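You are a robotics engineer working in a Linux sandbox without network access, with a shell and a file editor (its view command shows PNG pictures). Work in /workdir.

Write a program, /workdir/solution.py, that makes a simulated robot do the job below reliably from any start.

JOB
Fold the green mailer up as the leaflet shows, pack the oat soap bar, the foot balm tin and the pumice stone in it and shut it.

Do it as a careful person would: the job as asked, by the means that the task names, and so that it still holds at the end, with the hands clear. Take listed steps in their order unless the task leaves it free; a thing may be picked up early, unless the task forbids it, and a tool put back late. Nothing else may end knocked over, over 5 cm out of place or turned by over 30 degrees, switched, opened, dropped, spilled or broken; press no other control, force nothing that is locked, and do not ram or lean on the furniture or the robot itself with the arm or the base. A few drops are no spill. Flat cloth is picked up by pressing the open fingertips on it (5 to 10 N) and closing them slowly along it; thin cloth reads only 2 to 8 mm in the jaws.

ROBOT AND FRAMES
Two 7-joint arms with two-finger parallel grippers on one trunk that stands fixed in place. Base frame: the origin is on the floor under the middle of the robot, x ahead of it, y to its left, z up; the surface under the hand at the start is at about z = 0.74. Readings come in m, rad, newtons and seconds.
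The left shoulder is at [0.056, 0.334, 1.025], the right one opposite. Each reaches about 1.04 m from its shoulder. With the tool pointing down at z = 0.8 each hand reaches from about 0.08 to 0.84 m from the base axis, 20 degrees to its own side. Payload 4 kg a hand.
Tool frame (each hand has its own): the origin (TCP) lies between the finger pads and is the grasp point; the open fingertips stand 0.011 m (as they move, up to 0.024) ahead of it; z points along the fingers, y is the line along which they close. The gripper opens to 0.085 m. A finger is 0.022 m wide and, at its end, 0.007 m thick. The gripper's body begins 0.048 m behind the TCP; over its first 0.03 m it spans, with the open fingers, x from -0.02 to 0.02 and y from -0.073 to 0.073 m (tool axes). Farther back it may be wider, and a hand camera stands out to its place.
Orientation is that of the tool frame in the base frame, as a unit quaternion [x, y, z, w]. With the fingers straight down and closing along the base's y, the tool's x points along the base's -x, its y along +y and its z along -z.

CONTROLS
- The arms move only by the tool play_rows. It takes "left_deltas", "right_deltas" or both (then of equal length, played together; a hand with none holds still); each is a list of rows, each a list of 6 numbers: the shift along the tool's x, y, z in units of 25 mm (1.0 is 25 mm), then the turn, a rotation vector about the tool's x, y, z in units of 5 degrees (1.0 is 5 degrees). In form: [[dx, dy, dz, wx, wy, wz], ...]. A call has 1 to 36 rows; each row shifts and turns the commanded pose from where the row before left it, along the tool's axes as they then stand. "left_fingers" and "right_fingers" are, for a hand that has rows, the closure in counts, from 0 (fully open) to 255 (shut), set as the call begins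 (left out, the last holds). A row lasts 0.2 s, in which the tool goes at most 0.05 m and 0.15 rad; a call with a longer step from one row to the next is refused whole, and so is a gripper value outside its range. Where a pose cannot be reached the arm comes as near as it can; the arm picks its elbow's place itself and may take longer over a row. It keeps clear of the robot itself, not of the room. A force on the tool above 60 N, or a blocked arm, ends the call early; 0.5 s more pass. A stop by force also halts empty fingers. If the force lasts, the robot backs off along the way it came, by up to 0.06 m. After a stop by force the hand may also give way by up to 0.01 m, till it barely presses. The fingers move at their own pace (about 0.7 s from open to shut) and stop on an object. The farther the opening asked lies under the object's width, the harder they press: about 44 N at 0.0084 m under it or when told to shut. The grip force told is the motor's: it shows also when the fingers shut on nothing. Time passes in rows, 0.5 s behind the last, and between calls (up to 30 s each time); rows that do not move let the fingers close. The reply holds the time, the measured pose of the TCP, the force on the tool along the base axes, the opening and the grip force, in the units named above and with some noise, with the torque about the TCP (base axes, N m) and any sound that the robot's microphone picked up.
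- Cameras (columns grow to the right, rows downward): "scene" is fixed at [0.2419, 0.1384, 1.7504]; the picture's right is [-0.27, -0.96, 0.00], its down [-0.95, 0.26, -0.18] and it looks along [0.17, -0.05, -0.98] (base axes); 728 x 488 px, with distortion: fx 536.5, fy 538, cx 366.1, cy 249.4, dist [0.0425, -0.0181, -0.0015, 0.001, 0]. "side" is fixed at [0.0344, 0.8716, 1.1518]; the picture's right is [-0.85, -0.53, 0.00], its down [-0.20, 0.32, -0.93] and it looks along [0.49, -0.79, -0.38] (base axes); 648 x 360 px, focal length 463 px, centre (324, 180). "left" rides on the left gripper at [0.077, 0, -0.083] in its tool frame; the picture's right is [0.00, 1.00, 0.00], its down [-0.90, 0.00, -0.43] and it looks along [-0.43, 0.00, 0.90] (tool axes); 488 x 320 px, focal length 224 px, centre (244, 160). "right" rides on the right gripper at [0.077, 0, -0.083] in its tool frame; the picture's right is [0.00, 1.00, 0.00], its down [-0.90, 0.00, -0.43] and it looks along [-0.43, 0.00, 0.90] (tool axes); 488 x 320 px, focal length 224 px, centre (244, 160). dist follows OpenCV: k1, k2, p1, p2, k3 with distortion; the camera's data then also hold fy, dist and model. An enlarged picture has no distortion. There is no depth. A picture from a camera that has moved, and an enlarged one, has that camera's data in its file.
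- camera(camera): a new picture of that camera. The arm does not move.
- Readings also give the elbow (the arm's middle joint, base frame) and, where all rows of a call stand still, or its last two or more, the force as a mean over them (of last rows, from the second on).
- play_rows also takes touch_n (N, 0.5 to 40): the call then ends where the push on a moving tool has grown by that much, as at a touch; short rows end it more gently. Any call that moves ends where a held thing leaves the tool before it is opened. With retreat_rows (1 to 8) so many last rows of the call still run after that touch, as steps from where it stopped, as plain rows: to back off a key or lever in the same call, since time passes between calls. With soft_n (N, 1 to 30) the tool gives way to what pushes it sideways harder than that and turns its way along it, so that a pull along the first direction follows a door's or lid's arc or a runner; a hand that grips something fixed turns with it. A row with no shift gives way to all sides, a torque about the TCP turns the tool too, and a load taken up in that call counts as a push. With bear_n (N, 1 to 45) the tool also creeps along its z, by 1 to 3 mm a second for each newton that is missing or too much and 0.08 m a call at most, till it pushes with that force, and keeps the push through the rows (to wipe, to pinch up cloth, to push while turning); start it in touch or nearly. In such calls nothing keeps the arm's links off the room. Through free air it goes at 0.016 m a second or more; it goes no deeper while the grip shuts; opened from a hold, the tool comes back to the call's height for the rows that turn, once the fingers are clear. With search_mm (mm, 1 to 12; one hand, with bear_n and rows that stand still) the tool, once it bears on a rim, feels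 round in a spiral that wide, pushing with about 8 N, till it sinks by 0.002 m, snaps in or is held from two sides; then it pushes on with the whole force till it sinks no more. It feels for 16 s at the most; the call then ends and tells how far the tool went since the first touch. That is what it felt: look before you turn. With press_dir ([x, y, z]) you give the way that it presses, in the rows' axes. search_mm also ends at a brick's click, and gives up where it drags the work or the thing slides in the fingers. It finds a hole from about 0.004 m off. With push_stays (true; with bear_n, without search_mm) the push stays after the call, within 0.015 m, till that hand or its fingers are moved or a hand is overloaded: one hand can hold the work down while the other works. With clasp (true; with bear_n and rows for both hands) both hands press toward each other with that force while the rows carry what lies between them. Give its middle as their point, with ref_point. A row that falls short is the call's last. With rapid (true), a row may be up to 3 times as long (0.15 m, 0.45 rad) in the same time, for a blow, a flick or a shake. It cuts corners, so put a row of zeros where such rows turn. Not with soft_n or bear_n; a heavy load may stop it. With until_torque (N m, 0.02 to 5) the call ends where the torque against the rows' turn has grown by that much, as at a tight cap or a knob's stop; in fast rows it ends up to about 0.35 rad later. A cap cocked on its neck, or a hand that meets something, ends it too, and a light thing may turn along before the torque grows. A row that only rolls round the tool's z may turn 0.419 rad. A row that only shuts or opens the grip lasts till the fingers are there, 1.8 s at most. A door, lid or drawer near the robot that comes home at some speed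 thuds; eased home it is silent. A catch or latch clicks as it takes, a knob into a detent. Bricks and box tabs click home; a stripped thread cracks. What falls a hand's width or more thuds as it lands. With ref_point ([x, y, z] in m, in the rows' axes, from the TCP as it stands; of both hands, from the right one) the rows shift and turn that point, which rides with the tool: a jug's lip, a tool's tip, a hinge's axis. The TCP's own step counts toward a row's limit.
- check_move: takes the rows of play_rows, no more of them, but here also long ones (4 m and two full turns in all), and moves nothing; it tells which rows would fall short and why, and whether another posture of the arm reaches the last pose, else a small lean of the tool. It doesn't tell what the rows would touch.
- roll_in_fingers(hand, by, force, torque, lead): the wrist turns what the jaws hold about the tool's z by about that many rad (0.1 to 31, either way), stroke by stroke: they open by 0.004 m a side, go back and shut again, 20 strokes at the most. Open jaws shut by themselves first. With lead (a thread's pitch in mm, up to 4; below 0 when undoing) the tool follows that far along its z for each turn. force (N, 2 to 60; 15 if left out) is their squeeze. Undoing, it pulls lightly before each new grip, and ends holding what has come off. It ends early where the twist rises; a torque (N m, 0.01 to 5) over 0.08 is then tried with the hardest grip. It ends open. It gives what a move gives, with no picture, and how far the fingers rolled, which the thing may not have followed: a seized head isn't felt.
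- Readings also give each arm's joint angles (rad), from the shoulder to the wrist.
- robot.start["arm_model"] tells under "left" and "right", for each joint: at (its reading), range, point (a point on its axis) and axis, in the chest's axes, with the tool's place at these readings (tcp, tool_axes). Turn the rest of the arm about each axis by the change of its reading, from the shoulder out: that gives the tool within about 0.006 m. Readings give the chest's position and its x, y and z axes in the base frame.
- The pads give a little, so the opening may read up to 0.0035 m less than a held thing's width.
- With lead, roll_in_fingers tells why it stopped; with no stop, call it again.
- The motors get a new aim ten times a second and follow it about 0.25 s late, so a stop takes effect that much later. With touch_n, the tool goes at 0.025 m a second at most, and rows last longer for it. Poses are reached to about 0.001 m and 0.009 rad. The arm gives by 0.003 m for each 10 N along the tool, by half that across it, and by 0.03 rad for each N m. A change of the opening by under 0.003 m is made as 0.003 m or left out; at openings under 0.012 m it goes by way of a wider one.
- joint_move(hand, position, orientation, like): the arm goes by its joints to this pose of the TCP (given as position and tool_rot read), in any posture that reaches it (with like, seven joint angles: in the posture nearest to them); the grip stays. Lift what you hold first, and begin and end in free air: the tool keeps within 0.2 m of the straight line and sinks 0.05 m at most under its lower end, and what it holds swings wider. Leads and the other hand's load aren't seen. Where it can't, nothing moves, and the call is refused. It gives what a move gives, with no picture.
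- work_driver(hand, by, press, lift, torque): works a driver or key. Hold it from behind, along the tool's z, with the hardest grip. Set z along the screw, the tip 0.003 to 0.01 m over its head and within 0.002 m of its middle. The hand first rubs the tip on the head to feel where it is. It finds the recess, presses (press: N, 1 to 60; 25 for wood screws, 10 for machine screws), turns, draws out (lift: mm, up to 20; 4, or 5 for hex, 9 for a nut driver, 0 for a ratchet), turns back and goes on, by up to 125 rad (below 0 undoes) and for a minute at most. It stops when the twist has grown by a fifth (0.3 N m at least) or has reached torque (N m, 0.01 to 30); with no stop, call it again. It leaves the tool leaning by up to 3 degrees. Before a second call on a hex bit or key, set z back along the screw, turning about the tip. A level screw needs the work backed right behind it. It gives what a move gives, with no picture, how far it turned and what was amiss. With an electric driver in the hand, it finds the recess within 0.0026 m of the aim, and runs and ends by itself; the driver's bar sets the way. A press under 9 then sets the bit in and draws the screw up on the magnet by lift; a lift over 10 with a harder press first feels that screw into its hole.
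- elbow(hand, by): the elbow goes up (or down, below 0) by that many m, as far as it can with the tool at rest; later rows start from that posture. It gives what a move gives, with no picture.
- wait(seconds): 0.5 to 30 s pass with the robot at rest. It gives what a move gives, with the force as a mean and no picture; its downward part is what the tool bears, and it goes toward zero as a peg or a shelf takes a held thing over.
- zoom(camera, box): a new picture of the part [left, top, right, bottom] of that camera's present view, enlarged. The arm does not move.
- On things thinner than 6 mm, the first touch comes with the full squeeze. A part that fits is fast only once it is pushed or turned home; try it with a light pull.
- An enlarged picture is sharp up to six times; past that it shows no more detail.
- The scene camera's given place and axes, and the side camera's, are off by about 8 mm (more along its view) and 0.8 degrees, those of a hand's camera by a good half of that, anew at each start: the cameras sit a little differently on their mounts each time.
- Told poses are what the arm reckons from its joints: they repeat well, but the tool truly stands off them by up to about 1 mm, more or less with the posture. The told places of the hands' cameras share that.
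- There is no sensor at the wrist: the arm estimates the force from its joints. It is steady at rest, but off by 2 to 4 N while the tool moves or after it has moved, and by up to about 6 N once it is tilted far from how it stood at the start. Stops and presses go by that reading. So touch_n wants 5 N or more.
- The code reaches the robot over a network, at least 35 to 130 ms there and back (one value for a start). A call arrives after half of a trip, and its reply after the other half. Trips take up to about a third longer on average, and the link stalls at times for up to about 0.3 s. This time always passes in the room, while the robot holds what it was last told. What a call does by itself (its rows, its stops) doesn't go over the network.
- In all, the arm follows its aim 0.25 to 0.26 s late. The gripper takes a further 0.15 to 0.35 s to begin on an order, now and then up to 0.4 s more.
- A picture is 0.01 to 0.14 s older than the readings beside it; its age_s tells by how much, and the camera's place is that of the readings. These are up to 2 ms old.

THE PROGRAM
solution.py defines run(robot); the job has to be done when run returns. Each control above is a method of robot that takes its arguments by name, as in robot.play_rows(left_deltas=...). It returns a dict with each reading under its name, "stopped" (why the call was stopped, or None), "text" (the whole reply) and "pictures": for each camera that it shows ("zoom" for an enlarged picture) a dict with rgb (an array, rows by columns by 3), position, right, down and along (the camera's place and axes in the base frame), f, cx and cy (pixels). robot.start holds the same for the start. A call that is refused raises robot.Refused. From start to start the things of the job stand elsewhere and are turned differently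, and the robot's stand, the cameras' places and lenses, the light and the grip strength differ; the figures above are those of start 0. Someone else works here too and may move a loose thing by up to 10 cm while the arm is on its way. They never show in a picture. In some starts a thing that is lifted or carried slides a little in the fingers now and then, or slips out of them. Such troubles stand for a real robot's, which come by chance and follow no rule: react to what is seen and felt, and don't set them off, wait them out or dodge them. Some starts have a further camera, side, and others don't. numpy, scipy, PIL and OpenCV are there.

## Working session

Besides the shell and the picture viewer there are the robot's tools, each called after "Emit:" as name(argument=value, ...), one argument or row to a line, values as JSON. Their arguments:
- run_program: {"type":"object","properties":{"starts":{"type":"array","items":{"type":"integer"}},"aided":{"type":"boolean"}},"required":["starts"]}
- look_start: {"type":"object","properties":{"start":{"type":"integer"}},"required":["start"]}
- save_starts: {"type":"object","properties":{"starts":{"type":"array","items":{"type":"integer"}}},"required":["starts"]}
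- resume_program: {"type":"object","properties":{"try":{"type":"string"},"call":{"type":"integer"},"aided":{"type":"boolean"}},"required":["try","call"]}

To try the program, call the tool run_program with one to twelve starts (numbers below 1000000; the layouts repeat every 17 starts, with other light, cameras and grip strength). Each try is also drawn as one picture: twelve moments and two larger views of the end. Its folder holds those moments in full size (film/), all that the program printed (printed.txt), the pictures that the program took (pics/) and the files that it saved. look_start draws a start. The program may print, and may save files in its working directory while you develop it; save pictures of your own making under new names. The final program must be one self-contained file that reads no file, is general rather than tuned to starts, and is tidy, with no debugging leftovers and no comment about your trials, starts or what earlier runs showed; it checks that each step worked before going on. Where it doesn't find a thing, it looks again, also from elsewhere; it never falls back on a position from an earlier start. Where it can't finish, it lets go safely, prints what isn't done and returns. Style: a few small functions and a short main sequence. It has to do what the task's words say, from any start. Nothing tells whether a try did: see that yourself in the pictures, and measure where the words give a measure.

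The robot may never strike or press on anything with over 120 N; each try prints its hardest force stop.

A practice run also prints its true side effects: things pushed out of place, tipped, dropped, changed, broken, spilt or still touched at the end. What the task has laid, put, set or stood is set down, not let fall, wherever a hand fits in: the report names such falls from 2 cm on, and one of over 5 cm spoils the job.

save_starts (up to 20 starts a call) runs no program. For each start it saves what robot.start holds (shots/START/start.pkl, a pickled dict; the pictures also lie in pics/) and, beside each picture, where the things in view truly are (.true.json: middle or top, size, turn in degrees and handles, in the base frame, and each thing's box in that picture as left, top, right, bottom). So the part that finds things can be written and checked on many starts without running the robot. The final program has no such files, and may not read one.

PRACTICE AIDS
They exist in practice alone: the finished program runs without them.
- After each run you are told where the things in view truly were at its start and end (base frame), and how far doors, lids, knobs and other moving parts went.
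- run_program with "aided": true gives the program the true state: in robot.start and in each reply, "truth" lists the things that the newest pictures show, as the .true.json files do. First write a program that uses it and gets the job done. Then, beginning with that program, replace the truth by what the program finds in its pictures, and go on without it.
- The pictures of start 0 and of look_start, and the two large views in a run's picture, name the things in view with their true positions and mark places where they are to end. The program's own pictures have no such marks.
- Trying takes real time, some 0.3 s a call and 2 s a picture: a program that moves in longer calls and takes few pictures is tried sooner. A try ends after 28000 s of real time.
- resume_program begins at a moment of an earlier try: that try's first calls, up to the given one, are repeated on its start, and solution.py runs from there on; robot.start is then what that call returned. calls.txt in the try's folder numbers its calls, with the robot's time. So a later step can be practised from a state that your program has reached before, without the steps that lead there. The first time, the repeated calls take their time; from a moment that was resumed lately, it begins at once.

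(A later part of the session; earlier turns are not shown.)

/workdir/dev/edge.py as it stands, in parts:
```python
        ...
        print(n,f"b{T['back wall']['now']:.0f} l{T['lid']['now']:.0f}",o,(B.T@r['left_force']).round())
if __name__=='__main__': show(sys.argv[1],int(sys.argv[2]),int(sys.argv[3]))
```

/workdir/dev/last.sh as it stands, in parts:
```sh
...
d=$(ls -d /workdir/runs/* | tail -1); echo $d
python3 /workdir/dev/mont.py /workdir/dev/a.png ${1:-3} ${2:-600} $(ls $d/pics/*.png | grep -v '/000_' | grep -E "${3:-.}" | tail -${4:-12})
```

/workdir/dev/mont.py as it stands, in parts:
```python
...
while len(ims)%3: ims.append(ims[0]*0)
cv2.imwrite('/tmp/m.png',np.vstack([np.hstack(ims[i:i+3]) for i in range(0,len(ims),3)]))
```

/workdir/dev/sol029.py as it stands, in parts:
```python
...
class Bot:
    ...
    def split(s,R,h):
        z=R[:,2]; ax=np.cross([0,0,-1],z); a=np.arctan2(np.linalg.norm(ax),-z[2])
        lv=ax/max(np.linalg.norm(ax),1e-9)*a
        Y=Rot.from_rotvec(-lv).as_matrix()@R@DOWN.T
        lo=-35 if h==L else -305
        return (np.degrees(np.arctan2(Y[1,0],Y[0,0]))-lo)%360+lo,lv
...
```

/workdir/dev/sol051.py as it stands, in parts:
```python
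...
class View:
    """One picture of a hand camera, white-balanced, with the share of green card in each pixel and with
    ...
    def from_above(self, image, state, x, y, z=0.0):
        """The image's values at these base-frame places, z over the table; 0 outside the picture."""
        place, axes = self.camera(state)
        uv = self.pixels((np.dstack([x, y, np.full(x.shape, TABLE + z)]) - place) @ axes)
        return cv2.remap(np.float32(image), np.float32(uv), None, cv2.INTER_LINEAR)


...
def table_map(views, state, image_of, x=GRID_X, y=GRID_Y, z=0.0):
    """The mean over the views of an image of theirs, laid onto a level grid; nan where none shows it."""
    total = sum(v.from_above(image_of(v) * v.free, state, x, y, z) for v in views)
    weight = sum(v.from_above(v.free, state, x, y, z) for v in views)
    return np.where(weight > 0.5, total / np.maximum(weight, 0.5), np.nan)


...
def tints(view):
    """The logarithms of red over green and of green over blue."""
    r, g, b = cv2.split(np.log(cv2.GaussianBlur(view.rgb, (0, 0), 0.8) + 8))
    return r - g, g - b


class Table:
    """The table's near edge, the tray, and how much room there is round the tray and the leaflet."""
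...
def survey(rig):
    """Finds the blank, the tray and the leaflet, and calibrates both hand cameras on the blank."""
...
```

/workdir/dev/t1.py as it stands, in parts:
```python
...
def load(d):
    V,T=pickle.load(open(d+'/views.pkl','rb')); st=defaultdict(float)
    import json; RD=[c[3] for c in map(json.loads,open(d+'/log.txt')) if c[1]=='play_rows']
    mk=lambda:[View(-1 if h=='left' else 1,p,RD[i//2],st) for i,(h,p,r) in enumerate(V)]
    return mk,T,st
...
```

```bash
cd /workdir && cat src/b_see.py; ls runs/051_start122/pics | head -12
```

```text
# ---------------------------------------------------------------- seeing the mailer

class View:
    """One picture of a hand camera, white-balanced, with the share of green card in each pixel and with
    the grippers masked out. The state's entries (side, 0..5) correct the camera's given place and axes."""

    def __init__(self, side, picture, reply, state):
        self.side, self.f, self.centre = side, picture['f'], np.array([picture['cx'], picture['cy']]) - 0.5
        self.place = 1000 * np.array(picture['position'])
        self.axes = np.array([picture['right'], picture['down'], picture['along']]).T
        self.rgb = np.asarray(picture['rgb'], np.float32)
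        self.size = np.array(self.rgb.shape[1::-1])
        self.free = self.unhidden(reply, state)
        if ('white', side) not in state:
            state['white', side] = self.table_colour()
        self.rgb /= state['white', side]
        self.green = self.card_share()

    def camera(self, state):
        error = np.array([state[self.side, i] for i in range(6)])
        return self.place + self.axes @ error[:3], self.axes @ Rotation.from_rotvec(np.radians(error[3:])).as_matrix()

    def pixels(self, seen):
        return self.centre + self.f * seen[..., :2] / np.maximum(seen[..., 2:], 1e-3)

    def paint(self, shapes, scale=1.0, convex=False):
        """A mask of polygons given in the camera's frame."""
        mask = np.zeros((self.size[::-1] * scale).astype(int), np.uint8)
        for shape in shapes:
            ahead = in_front(shape, convex)
            if len(ahead) > 2:
                corners = np.int32(np.round(16 * ((self.pixels(ahead) + 0.5) * scale - 0.5)))
                cv2.fillPoly(mask, [cv2.convexHull(corners) if convex else corners], 255, shift=4)
        return mask

    def unhidden(self, reply, state):
        place, axes = self.camera(state)
        hulls = []
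        for side, hand in HAND.items():
            p, R = measured(reply, side)
            pieces = gripper_hulls(1000 * reply[hand + '_finger_gap'])
            hulls += [(h @ R.T + p - place) @ axes for h in (pieces[:4] if side == self.side else pieces)]
        margin = 9 if state[self.side, 0] else 31
        return cv2.dilate(self.paint(hulls, convex=True), np.ones((margin, margin), np.uint8)) == 0

    def table_colour(self):
        """The tint of the bare table: the commonest among the bright pixels that are not green."""
        colours = self.rgb[self.free] + 1
        colours = colours[(colours[:, 1] < 1.2 * colours[:, 0]) & (colours.max(1) < 253)]
        colours = colours[colours[:, 1] > np.percentile(colours[:, 1], 50)]
        return np.median(colours / colours[:, 1:2], axis=0)

    def card_share(self):
        r, g, b = cv2.split(cv2.GaussianBlur(self.rgb, (0, 0), 0.6))
        excess = g - (r + b) / 2
        pure = np.minimum(excess / (g + 6) / 0.22, (g - r) / (g + 6) / 0.22)
        near = np.ones((5, 5), np.uint8)
        edge = excess / np.maximum(cv2.dilate(excess, near), 1) * (cv2.dilate(pure, near) > 1)
        inside = cv2.erode(np.clip(2 * pure - 1, 0, 1), np.ones((3, 3), np.uint8))
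        return np.maximum(np.clip(2 * edge - 0.5, 0, 1), inside)

    def faces(self, state, parts):
        """Each panel's near face in the camera's frame."""
        place, axes = self.camera(state)
        return [(p + 1.5 * n * np.sign((place - p[0]) @ n) - place) @ axes for p, n in parts]

    def rim(self, state, parts):
        """Points along all panels' edges in the camera's frame, and a step along the edge at each."""
        corners = np.vstack(self.faces(state, parts))
        along = corners[RIM_TO] - corners[RIM_FROM]
        return corners[RIM_FROM] + RIM_SHARE * along, along / np.linalg.norm(along, axis=1, keepdims=True)

    def edges(self, state, parts, width):
        """Which rim points lie on the silhouette, their outward normals, how far out the green ends there
        (up to width pixels) and how far that can be trusted."""
        points, along = self.rim(state, parts)
        at = self.pixels(points)
        normal = (self.pixels(points + along) - at) @ [[0, 1], [-1, 0]]
        stretch = np.linalg.norm(normal, axis=1) + 1e-9
        normal /= stretch[:, None]
        across = np.float32(at[:, None] + np.arange(0.5 - width, width)[:, None] * normal[:, None])
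        sample = lambda image: cv2.remap(np.float32(image), across, None, cv2.INTER_LINEAR)
        model = sample(self.paint(self.faces(state, parts)) / 255)
        step = model[:, :width].mean(1) - model[:, width:].mean(1)
        near = model[:, width - 3] - model[:, width + 2]
        used = (abs(step) > 0.9 - 1 / width) & (abs(near) > 0.9) & (sample(self.free).min(1) > 0.99) & (points[:, 2] > 25)
        facing = np.vstack([np.tile(n, (len(p), 1)) for p, n in parts])[RIM_FROM] @ self.axes
        used &= abs(np.sum(facing * points, 1)) > 0.12 * np.linalg.norm(points, axis=1)
        offset = sample(self.green).sum(1) - width
        doubt = np.hypot(width / 4, 0.8 * self.f / points[:, 2].clip(1))
        return used, (normal * np.sign(step)[:, None])[used], offset[used], doubt[used]

    def from_above(self, image, state, x, y, z=0.0):
        """The image's values at these base-frame places, z over the table; 0 outside the picture."""
        place, axes = self.camera(state)
        uv = self.pixels((np.dstack([x, y, np.full(x.shape, TABLE + z)]) - place) @ axes)
        return cv2.remap(np.float32(image), np.float32(uv), None, cv2.INTER_LINEAR)


def measured(reply, side):
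    hand = HAND[side]
    return 1000 * np.array(reply[hand + '_position']), Rotation.from_quat(reply[hand + '_tool_rot']).as_matrix()


def in_front(points, convex, near=8.0):
    """The part of a polygon, or of a convex body, that lies in front of the camera."""
    if points[:, 2].min() > near:
        return points
    kept = []
    for i, a in enumerate(points):
        if a[2] > near:
            kept.append(a)
        for b in points[:i] if convex else [points[(i + 1) % len(points)]]:
            if (a[2] > near) != (b[2] > near):
                kept.append(a + (b - a) * (near - a[2]) / (b[2] - a[2]))
    return np.array(kept)


def fit(views, state, spread, widths=(24, 24, 12, 12, 6, 6, 3, 3)):
    """Fits the entries of the state that spread names, each held near its old value by its spread.
    Returns the new state and the share of the silhouette that runs along an edge of the green."""
    keys, sigma = list(spread), np.array(list(spread.values()), float)
    start, state = np.array([state[k] for k in keys]), state.copy()
    for width in widths:
        parts = slabs(state)
        edges = [view.edges(state, parts, width) for view in views]
        offset, doubt = (np.concatenate([e[i] for e in edges]) for i in (2, 3))

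        def outward(changed):
            moved = defaultdict(float, {**state, **changed})
            parts = slabs(moved)
            return np.concatenate([np.sum(v.pixels(v.rim(moved, parts)[0][used]) * normal, 1)
                                   for v, (used, normal, _, _) in zip(views, edges)])

        here, now = outward({}), np.array([state[k] for k in keys])
        slopes = np.array([(outward({k: state[k] + 0.01}) - here) / 0.01 for k in keys])
        move = np.zeros(len(keys))
        for _ in range(4):
            weight = 1 / (doubt ** 2 + 2 * (offset - move @ slopes) ** 2)
            move = np.linalg.solve(slopes * weight @ slopes.T + np.diag(sigma ** -2),
                                   slopes * weight @ offset + (start - now) / sigma ** 2)
        state.update(zip(keys, now + move))
    return state, np.sum(abs(offset) < 0.8 * width) / max(len(offset), 15)


def clash(views, state):
    """How many pixels differ between the model's silhouette and the green that is seen."""
    parts = slabs(state)
    return sum(np.sum((abs(v.paint(v.faces(state, parts), 0.25) / 255 - v.green[2::4, 2::4]) > 0.5) & v.free[2::4, 2::4])
               for v in views)


def likely_places(views, state, count=4):
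    """The shifted and turned states near this one that suit the pictures best."""
    shifts = range(-125, 126, 25)
    states = [defaultdict(float, {**state, 'x': state['x'] + x, 'y': state['y'] + y, 'yaw': state['yaw'] + turn})
              for x in shifts for y in shifts for turn in (-30, -15, 0, 15, 30)]
    return [state] + sorted(states, key=lambda s: clash(views, s))[:count]


# ---------------------------------------------------------------- seeing the table and the things

GRID = 4.0
GRID_X, GRID_Y = np.meshgrid(np.arange(100, 1000, GRID), np.arange(-500, 800, GRID), indexing='ij')


def table_map(views, state, image_of, x=GRID_X, y=GRID_Y, z=0.0):
    """The mean over the views of an image of theirs, laid onto a level grid; nan where none shows it."""
    total = sum(v.from_above(image_of(v) * v.free, state, x, y, z) for v in views)
    weight = sum(v.from_above(v.free, state, x, y, z) for v in views)
    return np.where(weight > 0.5, total / np.maximum(weight, 0.5), np.nan)


def best_match(votes, x, y, stencil_of, yaws, handicap=0):
    """The score, x, y and yaw at which a turned stencil gathers the most votes."""
    found, votes = [], np.float32(np.nan_to_num(votes))
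    for yaw in yaws:
        score = cv2.filter2D(votes, -1, np.float32(stencil_of(yaw)), borderType=cv2.BORDER_CONSTANT) - handicap
        at = np.unravel_index(score.argmax(), score.shape)
        found.append((score[at], x[at], y[at], yaw))
    return max(found)


def slab_stencil(length, width, corner, inner, outer, pitch, yaw):
    """Gives the mean within a rounded rectangle, to a depth of inner, less the mean of a band round it."""
    half = int((np.hypot(length, width) / 2 + outer) / pitch)
    x, y = pitch * np.mgrid[-half:half + 1, -half:half + 1]
    u = abs(x * cos(yaw) + y * sin(yaw)) - length / 2 + corner
    v = abs(y * cos(yaw) - x * sin(yaw)) - width / 2 + corner
    distance = np.hypot(u.clip(0), v.clip(0)) + np.maximum(u, v).clip(None, 0) - corner
    within = lambda d: np.clip((d - distance) / pitch + 0.5, 0, 1)
    inside, outside = within(0) - within(-inner), within(outer) - within(0)
    return inside / inside.sum() - outside / outside.sum()


def find_blank(views, state):
    """The flat blank's x, y and yaw, by a search of the whole table."""
    def stencil(yaw, half=75):
        mask = np.zeros((2 * half + 1,) * 2, np.float32)
        for points, _ in slabs(defaultdict(float, yaw=yaw)):
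            cv2.fillPoly(mask, [np.int32(np.round(points[:, 1::-1] / GRID + half))], 1)
        return mask
    votes = table_map(views, state, lambda v: v.green) - 0.5
    return dict(zip(('x', 'y', 'yaw'), best_match(votes, GRID_X, GRID_Y, stencil, range(-270, 90, 5))[1:]))


def cells(points):
    """The row and column of the table's grid for base-frame points."""
    index = np.round((np.asarray(points)[..., :2] - (GRID_X[0, 0], GRID_Y[0, 0])) / GRID)
    return np.int32(np.clip(index, 0, np.array(GRID_X.shape) - 1))


def distance_to(polygons):
    mask = np.ones(GRID_X.shape, np.uint8)
    for polygon in polygons:
        cv2.fillPoly(mask, [cells(polygon)[:, ::-1].copy()], 0)
    return cv2.distanceTransform(mask, cv2.DIST_L2, 5) * GRID


def tints(view):
    """The logarithms of red over green and of green over blue."""
    r, g, b = cv2.split(np.log(cv2.GaussianBlur(view.rgb, (0, 0), 0.8) + 8))
    return r - g, g - b


class Table:
    """The table's near edge, the tray, and how much room there is round the tray and the leaflet."""

    def __init__(self, views, state):
        warm = table_map(views, state, lambda v: sum(tints(v)))
        light = table_map(views, state, lambda v: np.log(v.rgb[..., 1] + 10))
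        bare = distance_to([points for points, _ in slabs(state)]) > 8
        near = bare & (abs(GRID_Y - state['y']) < 450)
        rise = lambda image, most: np.nan_to_num(np.roll(image, -2, 0) - np.roll(image, 2, 0)).clip(-most, most)
        onto_table = (rise(light, 0.5) - 2 * rise(warm, 0.25)) * near * (GRID_X < state['x'])
        self.edge = GRID_X[onto_table.sum(1).argmax(), 0]
        ridge = cv2.morphologyEx(np.float32(np.nan_to_num(warm)).clip(0), cv2.MORPH_TOPHAT, np.ones((7, 7)))
        cream = (warm.clip(0, 0.15) + 2 * ridge.clip(0, 0.1)) * bare * (GRID_X > self.edge + 4)
        tin = cv2.morphologyEx(np.uint8(table_map(views, state, purple, z=25) > 0.4), cv2.MORPH_OPEN, np.ones((4, 4)))
        to_tin = cv2.distanceTransform(1 - tin, cv2.DIST_L2, 5) * GRID
        rim = lambda yaw: slab_stencil(250, 150, 12, 10, 12, GRID, yaw)
        score, x, y, yaw = best_match(cream, GRID_X, GRID_Y, rim, range(0, 180, 3), np.clip((to_tin - 70) / 2000, 0, 0.07))
        self.tray = np.array([x, y]) if score > 0.05 else None
        self.to_tray = distance_to([cv2.boxPoints(((x, y), (250, 150), yaw))])
        drawn = (table_map(views, state, lambda v: v.green) > 0.2) & near & (GRID_X > state['x'] + 100)
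        drawn = cv2.morphologyEx(np.uint8(drawn), cv2.MORPH_OPEN, np.ones((3, 3), np.uint8)) > 0
        leaflet = [cv2.convexHull(np.float32(np.c_[GRID_X[drawn], GRID_Y[drawn]]))[:, 0]] if drawn.any() else []
        self.clearance = np.minimum(self.to_tray, distance_to(leaflet) - 40)

    def room(self, outline, x, y, yaw):
        """The least distance from the tray and the leaflet of box-frame points, for arrays of x and y."""
        places = np.stack([x, y], -1)[..., None, :] + outline @ rot('z', yaw)[:2, :2].T
        index = cells(places)
        return self.clearance[index[..., 0], index[..., 1]].min(-1)


def purple(view):
    return np.clip(-tints(view)[1] / 0.2, 0, 1)


def brown(view):
    red, yellow = tints(view)
    return np.clip((red + yellow - 0.2) / 0.25, 0, 1) * (red > 0.08) * (yellow > 0.08)


def stony(view):
    red, yellow = tints(view)
    pink = np.clip((1.5 * red - yellow) / 0.06, -0.3, 1.3) * (red > 0)
    return pink * (1 - np.clip(3 * purple(view), 0, 1)) * np.clip((0.4 - red - yellow) / 0.1, 0, 1)


# The patch is where a thing shows its telling colour (length, width, corner radius), at these depths below its top.
# The side is that of the wall beside which it is packed; grip is how far down the fingers take it.
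Thing = namedtuple('Thing', 'name width height colour patch depths side grip')
THINGS = (Thing('oat soap bar', 44, 23, brown, (69, 18, 1), (0,), RIGHT, 17),
          Thing('pumice stone', 40, 22, stony, (73, 39, 8), (3, 18), LEFT, 17),
          Thing('foot balm tin', 48, 21, purple, (48, 48, 24), (0, 5), 0, 10))
INSIDE = np.dstack(np.meshgrid(np.arange(-78, 79, 2), np.arange(-50, 51, 2), [0]))


def find_thing(thing, views, state, around, radius, floor):
    """The x, y and yaw of a thing that lies so high over the table near that place, or None."""
    yaws = range(0, 180, 6) if thing.side else [0]
    for pitch in 3.0, 1.0:
        steps = np.arange(-radius, radius + 1, pitch)
        x, y = np.meshgrid(around[0] + steps, around[1] + steps, indexing='ij')
        votes = np.min([table_map(views, state, thing.colour, x, y, floor + thing.height - d) for d in thing.depths], axis=0)
        if thing.colour is not stony:
            votes = cv2.morphologyEx(np.float32(np.nan_to_num(votes)), cv2.MORPH_CLOSE, np.ones((int(9 / pitch),) * 2))
        score, *around, yaw = best_match(votes, x, y, lambda a: slab_stencil(*thing.patch, 30, 9, pitch, a), yaws)
        radius, yaws = 60, yaw + np.arange(-6, 7) if thing.side else yaws
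    return np.array([*around, yaw]) if score > 0.48 else None


def contents(view, state):
    """A map of the tints inside the box."""
    origin, B = box_frame(state)
    x, y, _ = np.moveaxis(origin + INSIDE @ B.T, 2, 0)
    return np.dstack([table_map([view], state, lambda _: tint, x, y, 19) for tint in tints(view)])


def newcomer(before, after):
    """The box-frame x and y of what is new in the second map of the box's contents, or None."""
    changed = np.uint8(np.linalg.norm(np.nan_to_num(after - before), axis=2) > 0.16)
    changed = cv2.morphologyEx(changed, cv2.MORPH_OPEN, np.ones((6, 6))) > 0
    return INSIDE[changed].mean(0)[:2] if changed.sum() > 120 else None
000_left.json
000_left.png
000_right.json
000_right.png
000_scene.json
000_scene.png
000_side.json
000_side.png
005_left.json
005_left.png
006_right.json
006_right.png
```

View /workdir/runs/051_start122/film.png

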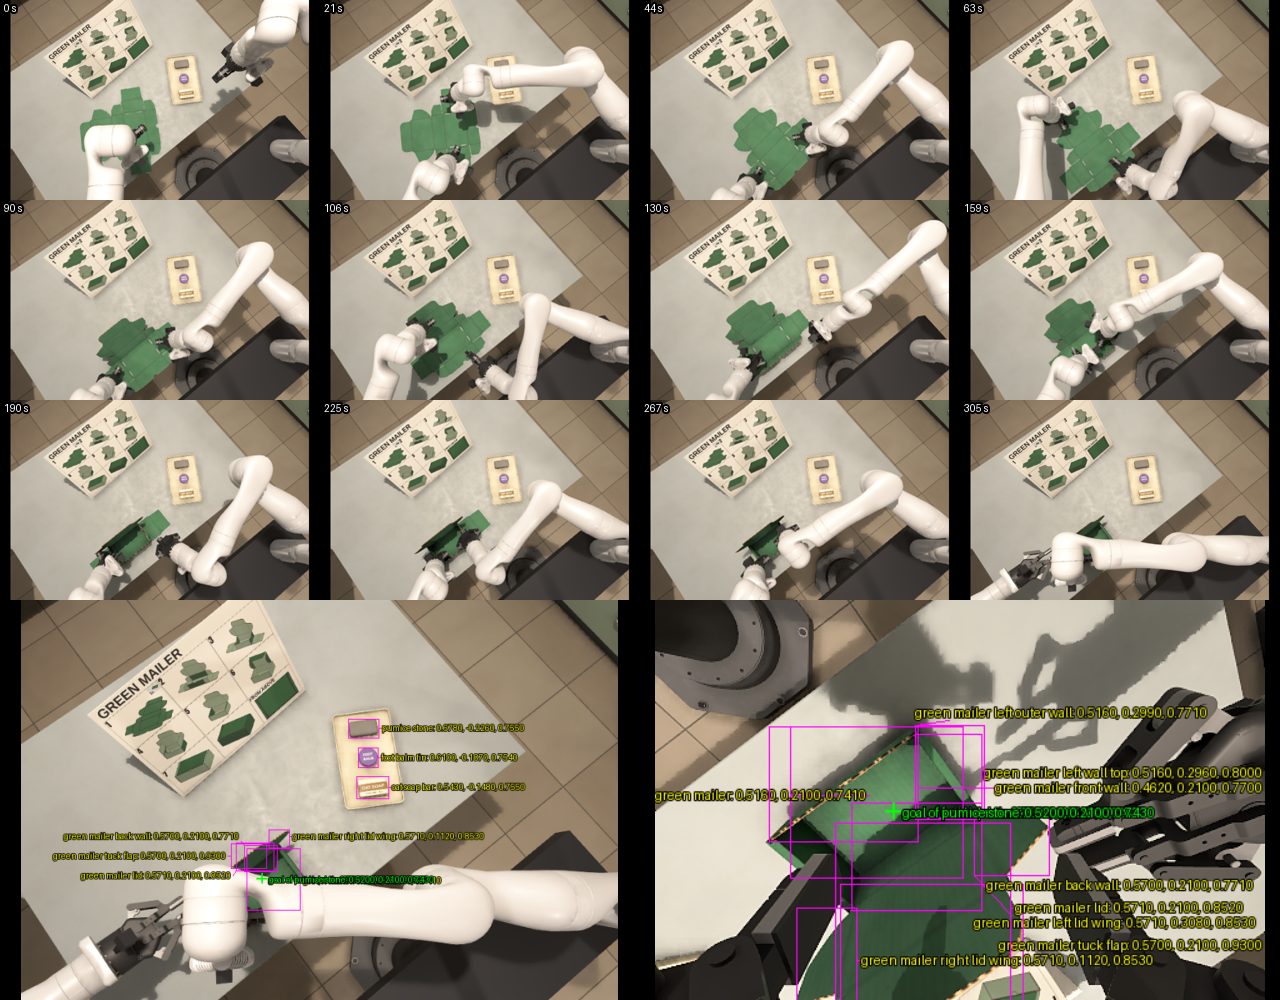

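```bash
cd /workdir && ls runs/051_start122/pics | grep png | head -14; cat runs/051_start122/pics/005_left.json | head -30; ls dev
```

```text
000_left.png
000_right.png
000_scene.png
000_side.png
005_left.png
006_right.png
008_left.png
009_right.png
012_left.png
013_right.png
015_left.png
016_right.png
021_left.png
022_right.png
{"position": [0.3636, 0.3299, 1.128], "right": [0.006, 1.0, -0.0003], "down": [0.904, -0.0053, 0.4275], "along": [0.4275, -0.0028, -0.904], "f": 223.9, "cx": 244.0, "cy": 160.0, "age_s": 0.031}a.png
arm.py
b.png
cal.pkl
cmp.py
drift.py
drops.py
dry.py
dry2.py
e.py
e1.py
e2.py
e3.py
e4.py
e5.py
e6.py
e7.py
e8.py
e9.py
ed.py
edge.py
geo.py
items.py
joints.py
jp.py
jumps.py
last.sh
layer.py
lg.sh
lib0.py
lib1.py
lib2.py
load.py
log.pkl
lq.sh
m1.png
m2.png
maps.png
maps.py
mk.py
model.py
mont.py
newc.py
opt.py
ov.py
pol.py
probe.py
probe2.py
q.pkl
reach.py
rect.png
rect.py
refind.py
relook.py
rolls.py
s1.py
s2.py
s3.py
s4.py
scoop.py
scores.py
slips.py
sol029.py
sol036.py
sol039dev.py
sol041.py
sol051.py
sum.py
swivel.py
swsearch.py
t1.py
t2.py
t3.py
tables.pkl
things.py
tray.py
tray2.py
x.py
x1.py
```

```bash
cd /workdir && cat dev/tray2.py; cat dev/load.py | head -40; cat dev/tray.py | head -40
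```

```text
import sys
exec(open('/workdir/dev/load.py').read())
for run in sys.argv[1:]:
  for d in sorted(glob.glob(f'/workdir/runs/{run}*')):
    try: D=pickle.load(open(d+'/dump.pkl','rb'))
    except Exception: continue
    if not D['pics'] or D['pics'][0][0]>10: continue
    m=D['marks'].get('square_up') or D['marks']['end']; state=defaultdict(float,m['state'])
    views=[]
    for q in D['pics'][:4]:
        n,cam,p,reply,T,where,_=q
        p={**p,'rgb':cv2.imdecode(np.frombuffer(p['rgb'],np.uint8),1)}
        views.append(View(-1 if cam=='left' else 1,p,reply,defaultdict(float,{k:v for k,v in state.items() if not (isinstance(k,tuple) and isinstance(k[0],int))})))
    t=Table(views,state); T=D['pics'][5][4]
    tr=np.array([v for k,v in T.items() if 'tray' in k][0]['centre'][:2])*1000
    warm=table_map(views,state,lambda v:sum(tints(v))); bare = distance_to([points for points, _ in slabs(state)]) > 8
    rim = lambda yaw: slab_stencil(250, 150, 12, 10, 12, GRID, yaw)
    far=np.hypot(GRID_X-tr[0],GRID_Y-tr[1])>140
    w=np.float32(np.nan_to_num(warm)).clip(0)
    top=cv2.morphologyEx(w,cv2.MORPH_TOPHAT,np.ones((7,7),np.uint8))
    s=d.split('/')[-1]
    for cream in (warm.clip(0,.15), top.clip(0,.1), top.clip(0,.06)):
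        cream=cream*bare*(GRID_X>t.edge+4)
        a=best_match(cream*~far,GRID_X,GRID_Y,rim,range(0,180,3)); b=best_match(cream*far,GRID_X,GRID_Y,rim,range(0,180,3))
        s+=f' | {a[0]:.3f} err {a[1]-tr[0]:.0f},{a[2]-tr[1]:.0f} false {b[0]:.3f}'
    print(s)
import pickle,glob,cv2,numpy as np
exec(''.join(open(f).read() for f in sorted(glob.glob('/workdir/src/*.py'))))
np.set_printoptions(precision=1,suppress=True,linewidth=200)
def dump(run): return pickle.load(open(glob.glob(f'/workdir/runs/{run}*')[0]+'/dump.pkl','rb'))
def view(D,n):
    n,cam,p,reply,T,where,state=[q for q in D['pics'] if q[0]==n][0]
    st=defaultdict(float,state); p={**p,'rgb':cv2.imdecode(np.frombuffer(p['rgb'],np.uint8),1)}
    return View(-1 if cam=='left' else 1,p,reply,st),st,T
import sys
exec(open('/workdir/dev/load.py').read())
for run in sys.argv[1:]:
  for d in sorted(glob.glob(f'/workdir/runs/{run}*')):
    try: D=pickle.load(open(d+'/dump.pkl','rb'))
    except Exception: continue
    if 'square_up' not in D['marks'] or not D['pics'] or D['pics'][0][0]>10: continue
    m=D['marks']['square_up']; st=defaultdict(float,m['state'])
    views=[]
    for q in D['pics'][:4]:
        n,cam,p,reply,T,where,state=q
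        p={**p,'rgb':cv2.imdecode(np.frombuffer(p['rgb'],np.uint8),1)}
        views.append(View(-1 if cam=='left' else 1,p,reply,defaultdict(float,{k:v for k,v in st.items() if not (isinstance(k,tuple) and isinstance(k[1],int) and isinstance(k[0],int))})))
    t=Table(views,st); T=D['pics'][5][4]
    tr=[v for k,v in T.items() if 'tray' in k]
    print(d.split("/")[-1],t.tray,t.edge,tr and np.array(tr[0]['centre'])*1000, tr and tr[0]['yaw'])
    warm=table_map(views,st,lambda v:sum(tints(v)))
    rgb=np.dstack([table_map(views,st,lambda v:v.rgb[...,i]) for i in (2,1,0)])
    cv2.imwrite(f'/tmp/tray_{d.split("/")[-1]}.png',cv2.resize(np.vstack([np.uint8(np.nan_to_num(rgb).clip(0,255))[::-1,::-1],np.uint8(np.dstack([np.nan_to_num(warm).clip(-.1,.3)*600+60]*3))[::-1,::-1]]),None,fx=2,fy=2))
```

```bash
cd /workdir && cat > dev/resurvey.py <<'E'
"""Replays survey() on the saved pictures of runs (no dump needed)."""
import sys,json,os
exec(open('/workdir/dev/load.py').read())
class Fake:
    def __init__(s,d):
        s.pics=[f for f in sorted(glob.glob(d+'/pics/*.png')) if not os.path.basename(f).startswith('000')]; s.i=0
        s.P={h:(np.array([500.,0,1000]),DOWN) for h in ('left','right')}; s.start=s.reply()
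    def reply(s):
        r={'text':'','stopped':None}
        for h,(p,R) in s.P.items(): r.update({h+'_position':p/1000,h+'_tool_rot':Rotation.from_matrix(R).as_quat(),h+'_finger_gap':.085})
        return r
    def joint_move(s,hand,position,orientation,like): s.P[hand]=(np.array(position)*1000,Rotation.from_quat(orientation).as_matrix()); return s.reply()
    def play_rows(s,**k):
        for h in s.P:
            for x in k.get(h+'_deltas',[]): x=np.array(x); p,R=s.P[h]; s.P[h]=(p+R@x[:3]*25,R@Rotation.from_rotvec(np.radians(x[3:]*5)).as_matrix())
        return s.reply()
    def camera(s,camera):
        f=s.pics[s.i]; s.i+=1; assert camera in f
        return {'text':'','pictures':{camera:{**json.load(open(f[:-3]+'json')),'rgb':cv2.imread(f)[...,::-1].copy()}}}
def resurvey(d):
    keep=[]; T0=Table.__init__
    def init(s,views,state): keep.append((views,state)); T0(s,views,state)
    Table.__init__=init
    rig=Rig(Fake(d))
    try: survey(rig)
    finally: Table.__init__=T0
    return rig,*keep[-1]
if __name__=='__main__':
  for run in sys.argv[1:]:
    for d in sorted(glob.glob(f'/workdir/runs/{run}*')):
        rig,views,st=resurvey(d); print(d,rig.table.tray,rig.table.edge,[round(st[k]) for k in ('x','y','yaw')])
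        warm=table_map(views,st,lambda v:sum(tints(v))); tin=table_map(views,st,purple,z=25)
        rgb=np.dstack([table_map(views,st,lambda v:v.rgb[...,i]) for i in (2,1,0)])
        g=lambda a:np.uint8(np.dstack([np.nan_to_num(a).clip(0,255)]*3))[::-1,::-1]
        cv2.imwrite('/tmp/m.png',cv2.resize(np.hstack([np.uint8(np.nan_to_num(rgb).clip(0,255))[::-1,::-1],g(warm.clip(-.1,.3)*600+60),g(tin*255)]),None,fx=1.5,fy=1.5))
E
python3 dev/resurvey.py 051_start122
```

```text
/workdir/runs/051_start122 [504. 756.] 372.0 [560, 158, -29]
```

View /tmp/m.png

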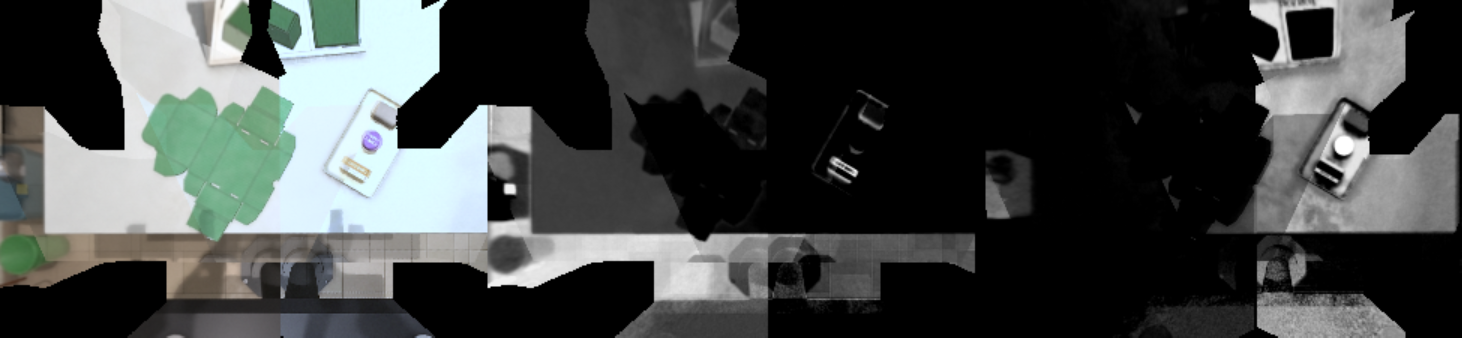

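```bash
cd /workdir && python3 - <<'E'
import cv2,numpy as np
d='runs/051_start122/pics/'
ims=[cv2.imread(d+f) for f in ('005_left.png','006_right.png','008_left.png','009_right.png','012_left.png','013_right.png')]
cv2.imwrite('/tmp/m.png',np.vstack([np.hstack(ims[0::2]),np.hstack(ims[1::2])]))
E
```

```text
(no output)
```

View /tmp/m.png

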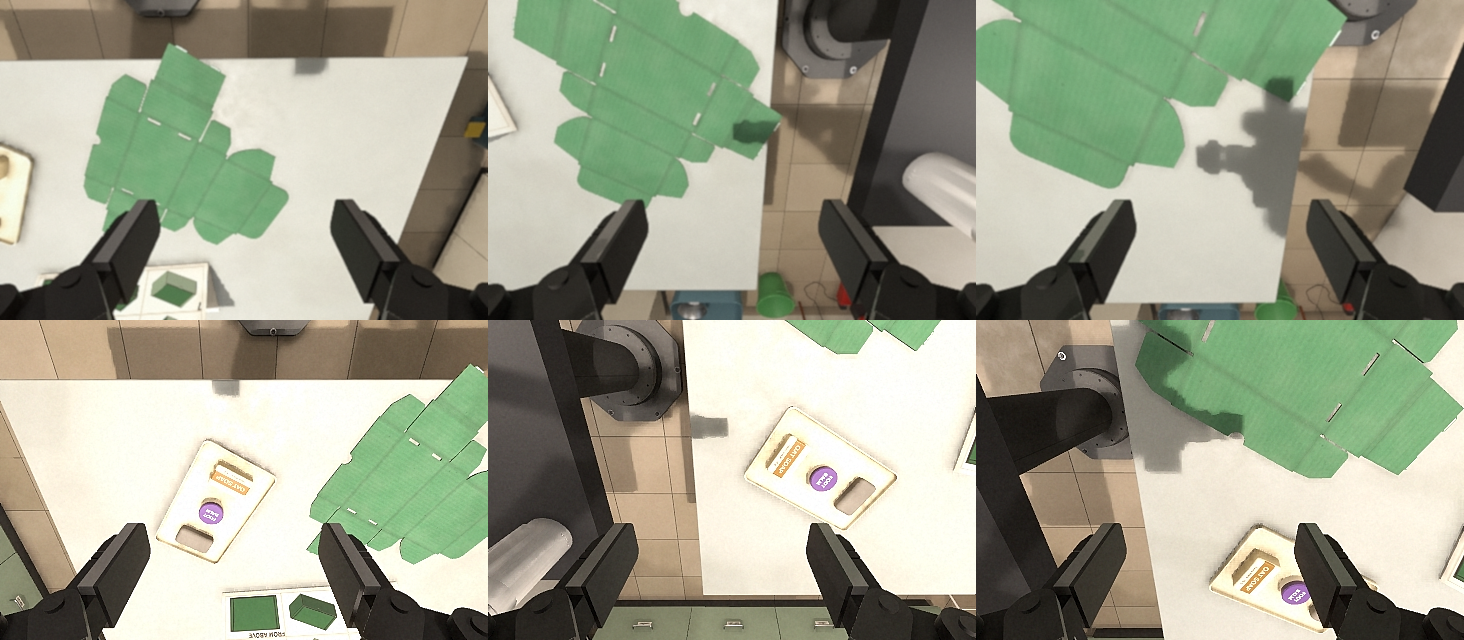

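```bash
cd /workdir && cat > dev/whites.py <<'E'
exec(open('/workdir/dev/load.py').read())
import json,os
np.set_printoptions(precision=2,suppress=True,linewidth=200,floatmode='fixed')
seen={}
for d in sorted(glob.glob('/workdir/runs/*')):
    if os.path.exists(d+'/pics/006_right.png') and os.path.exists(d+'/pics/005_left.png'): seen[int(d.split('start')[1])]=d
for s,d in sorted(seen.items()):
    o=f'{s:3}'
    for f in ('005_left','006_right'):
        p={**json.load(open(f'{d}/pics/{f}.json')),'rgb':cv2.imread(f'{d}/pics/{f}.png')[...,::-1].copy()}
        reply={'left_position':[.44,.33,1.045],'right_position':[.44,-.13,1.045],'left_tool_rot':[0,1,0,0],'right_tool_rot':[0,1,0,0],'left_finger_gap':.085,'right_finger_gap':.085}
        st=defaultdict(float); side=-1 if 'left' in f else 1; v=View(side,p,reply,st); w=st['white',side]
        rgb=np.float32(p['rgb']); x,y=np.meshgrid(np.arange(420,650,4.),np.arange(-300,450,4.))
        c=np.dstack([v.from_above(rgb[...,i],st,x,y) for i in range(3)])[v.from_above(v.free,st,x,y)>.99]+1
        g=c[:,1]>1.2*c[:,0]; t=c[~g]; G=np.median(c[g],0)/w
        o+=f' | w {w[[0,2]]} tab {np.median(t,0).astype(int)} {np.median(t/t[:,1:2],0)[[0,2]]} green {G[1]:.0f} {(G/G[1])[[0,2]]}'
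    print(o)
E
python3 dev/whites.py
```

```text
  0 | w [1.04 0.90] tab [190 182 162] [1.04 0.89] green 128 [0.68 0.74] | w [0.99 0.94] tab [215 216 199] [1.00 0.93] green 145 [0.68 0.74]
  1 | w [0.96 1.03] tab [228 236 240] [0.96 1.03] green 168 [0.68 0.77] | w [1.00 0.93] tab [208 208 192] [1.00 0.93] green 150 [0.68 0.76]
  2 | w [1.01 0.91] tab [190 189 172] [1.01 0.91] green 137 [0.68 0.75] | w [1.06 0.90] tab [205 194 174] [1.06 0.90] green 139 [0.68 0.75]
  3 | w [0.99 0.95] tab [197 199 187] [0.99 0.95] green 144 [0.67 0.76] | w [0.98 0.95] tab [203 208 197] [0.98 0.95] green 155 [0.67 0.76]
  4 | w [0.99 0.94] tab [218 219 206] [1.00 0.94] green 159 [0.68 0.77] | w [0.98 0.96] tab [166 167 159] [0.99 0.95] green 120 [0.67 0.76]
  5 | w [1.00 0.96] tab [237 234 222] [1.01 0.95] green 168 [0.70 0.75] | w [1.04 0.92] tab [254 246 224] [1.03 0.92] green 174 [0.70 0.77]
  7 | w [0.97 0.99] tab [244 250 246] [0.98 0.99] green 179 [0.68 0.77] | w [0.98 0.99] tab [237 241 236] [0.98 0.99] green 168 [0.67 0.77]
  8 | w [1.00 0.95] tab [213 212 201] [1.01 0.95] green 155 [0.68 0.76] | w [0.96 0.97] tab [231 239 230] [0.98 0.97] green 173 [0.68 0.77]
  9 | w [1.05 0.98] tab [213 202 196] [1.05 0.97] green 142 [0.68 0.76] | w [1.04 0.92] tab [202 194 178] [1.04 0.92] green 138 [0.68 0.75]
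 10 | w [0.99 1.01] tab [236 237 238] [1.00 1.01] green 173 [0.69 0.78] | w [1.00 1.00] tab [238 237 235] [1.00 1.00] green 169 [0.68 0.77]
 11 | w [1.02 0.94] tab [196 192 179] [1.02 0.94] green 136 [0.68 0.76] | w [1.00 0.96] tab [210 209 199] [1.00 0.95] green 148 [0.68 0.76]
 12 | w [1.02 0.91] tab [209 204 186] [1.02 0.91] green 148 [0.68 0.76] | w [0.99 0.92] tab [221 221 200] [1.00 0.91] green 156 [0.68 0.76]
 13 | w [1.06 0.89] tab [242 227 201] [1.06 0.88] green 167 [0.69 0.76] | w [1.03 0.91] tab [225 216 195] [1.04 0.90] green 160 [0.69 0.76]
 14 | w [1.00 0.93] tab [249 249 231] [1.00 0.93] green 184 [0.70 0.76] | w [1.00 0.92] tab [223 222 203] [1.00 0.92] green 154 [0.69 0.75]
 15 | w [1.00 0.92] tab [235 234 216] [1.00 0.93] green 158 [0.68 0.76] | w [1.01 0.92] tab [205 202 185] [1.02 0.92] green 145 [0.68 0.76]
 16 | w [1.03 0.95] tab [205 199 189] [1.03 0.95] green 139 [0.68 0.76] | w [1.05 0.92] tab [225 213 194] [1.05 0.91] green 143 [0.68 0.76]
 19 | w [1.00 0.95] tab [192 191 182] [1.00 0.95] green 138 [0.68 0.76] | w [0.98 0.98] tab [213 218 211] [0.98 0.97] green 152 [0.68 0.76]
 22 | w [1.00 0.98] tab [208 207 204] [1.00 0.98] green 153 [0.69 0.77] | w [1.09 0.92] tab [237 216 199] [1.09 0.92] green 156 [0.69 0.77]
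 23 | w [1.01 0.95] tab [241 238 226] [1.01 0.95] green 174 [0.68 0.76] | w [0.99 0.94] tab [207 208 196] [0.99 0.94] green 150 [0.68 0.76]
 24 | w [1.02 0.94] tab [238 233 216] [1.02 0.93] green 166 [0.68 0.76] | w [0.99 0.96] tab [201 202 194] [0.99 0.96] green 144 [0.68 0.77]
 25 | w [0.96 1.02] tab [209 217 221] [0.96 1.02] green 162 [0.68 0.78] | w [0.97 1.01] tab [239 244 243] [0.98 1.00] green 180 [0.68 0.78]
 27 | w [1.03 0.90] tab [242 235 210] [1.03 0.90] green 173 [0.70 0.76] | w [1.05 0.90] tab [247 235 208] [1.05 0.89] green 170 [0.70 0.75]
101 | w [1.01 0.95] tab [211 208 196] [1.02 0.95] green 149 [0.68 0.77] | w [0.97 0.96] tab [195 201 192] [0.97 0.96] green 142 [0.68 0.76]
102 | w [0.96 1.00] tab [195 201 197] [0.97 0.98] green 146 [0.68 0.75] | w [0.99 0.97] tab [202 204 194] [0.99 0.96] green 136 [0.67 0.75]
103 | w [0.93 0.96] tab [176 189 182] [0.93 0.97] green 134 [0.66 0.76] | w [1.01 0.94] tab [195 194 180] [1.01 0.93] green 132 [0.67 0.75]
105 | w [0.99 0.95] tab [190 192 182] [0.99 0.95] green 142 [0.68 0.77] | w [1.02 0.93] tab [253 247 231] [1.02 0.94] green 174 [0.68 0.77]
106 | w [0.98 1.02] tab [186 189 191] [0.98 1.01] green 136 [0.67 0.77] | w [0.98 1.03] tab [206 209 214] [0.98 1.02] green 155 [0.68 0.78]
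107 | w [0.93 0.96] tab [169 182 175] [0.93 0.96] green 132 [0.67 0.75] | w [1.02 0.93] tab [201 198 184] [1.02 0.93] green 140 [0.67 0.75]
108 | w [1.03 0.94] tab [214 208 195] [1.03 0.94] green 153 [0.68 0.76] | w [1.03 0.94] tab [202 196 184] [1.03 0.94] green 128 [0.67 0.75]
109 | w [1.03 0.94] tab [201 193 178] [1.04 0.93] green 134 [0.67 0.75] | w [1.03 0.94] tab [212 204 190] [1.04 0.93] green 137 [0.68 0.75]
110 | w [1.01 0.99] tab [204 201 198] [1.01 0.99] green 142 [0.67 0.76] | w [0.97 0.97] tab [191 194 186] [0.98 0.97] green 131 [0.66 0.76]
111 | w [1.02 0.98] tab [221 217 211] [1.02 0.98] green 151 [0.68 0.77] | w [0.96 1.00] tab [193 201 199] [0.96 0.99] green 137 [0.66 0.77]
112 | w [1.02 0.94] tab [211 208 193] [1.02 0.93] green 150 [0.68 0.76] | w [1.03 0.94] tab [197 190 175] [1.03 0.93] green 135 [0.68 0.76]
113 | w [0.99 0.94] tab [202 205 193] [0.98 0.94] green 145 [0.67 0.76] | w [0.99 0.93] tab [198 199 185] [0.99 0.93] green 142 [0.67 0.76]
114 | w [0.99 0.94] tab [208 211 199] [0.98 0.94] green 147 [0.67 0.76] | w [1.02 0.93] tab [207 201 185] [1.03 0.93] green 136 [0.67 0.76]
115 | w [0.97 0.94] tab [222 229 214] [0.98 0.94] green 164 [0.68 0.77] | w [0.99 0.92] tab [255 255 244] [1.00 0.96] green 173 [0.67 0.79]
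116 | w [0.98 0.95] tab [204 208 198] [0.98 0.95] green 144 [0.68 0.75] | w [1.00 0.94] tab [225 224 207] [1.00 0.93] green 156 [0.68 0.75]
117 | w [1.01 0.94] tab [255 254 240] [1.00 0.94] green 178 [0.70 0.76] | w [0.99 0.97] tab [198 198 190] [1.00 0.97] green 147 [0.69 0.76]
118 | w [1.02 0.96] tab [220 214 201] [1.02 0.96] green 148 [0.68 0.76] | w [1.01 0.97] tab [207 204 195] [1.01 0.96] green 142 [0.68 0.76]
119 | w [1.00 0.99] tab [219 219 217] [1.00 0.99] green 155 [0.69 0.78] | w [0.99 0.99] tab [241 242 239] [1.00 0.99] green 174 [0.69 0.78]
120 | w [0.96 0.95] tab [215 218 201] [0.97 0.93] green 155 [0.68 0.75] | w [1.00 0.95] tab [255 254 242] [1.00 0.95] green 166 [0.69 0.72]
121 | w [1.03 0.92] tab [184 178 163] [1.03 0.91] green 128 [0.68 0.74] | w [1.05 0.92] tab [207 196 178] [1.05 0.91] green 142 [0.68 0.74]
122 | w [1.01 0.94] tab [232 229 215] [1.01 0.94] green 171 [0.70 0.77] | w [1.14 0.83] tab [255 255 243] [1.00 0.96] green 194 [0.64 0.85]
124 | w [0.93 1.01] tab [217 234 238] [0.93 1.01] green 166 [0.67 0.77] | w [0.96 1.00] tab [205 213 210] [0.96 1.00] green 150 [0.67 0.77]
125 | w [1.00 0.99] tab [183 183 182] [1.00 1.00] green 133 [0.67 0.76] | w [0.95 0.98] tab [175 183 178] [0.95 0.98] green 132 [0.67 0.76]
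126 | w [0.95 1.00] tab [215 225 222] [0.96 0.99] green 157 [0.68 0.76] | w [0.93 1.02] tab [165 177 179] [0.94 1.02] green 126 [0.67 0.76]
127 | w [1.05 0.95] tab [154 146 137] [1.06 0.94] green 102 [0.67 0.75] | w [1.03 0.97] tab [243 234 222] [1.04 0.96] green 156 [0.68 0.76]
128 | w [0.92 0.98] tab [181 195 192] [0.93 0.98] green 138 [0.67 0.77] | w [0.98 0.96] tab [229 234 222] [0.98 0.96] green 167 [0.68 0.77]
```

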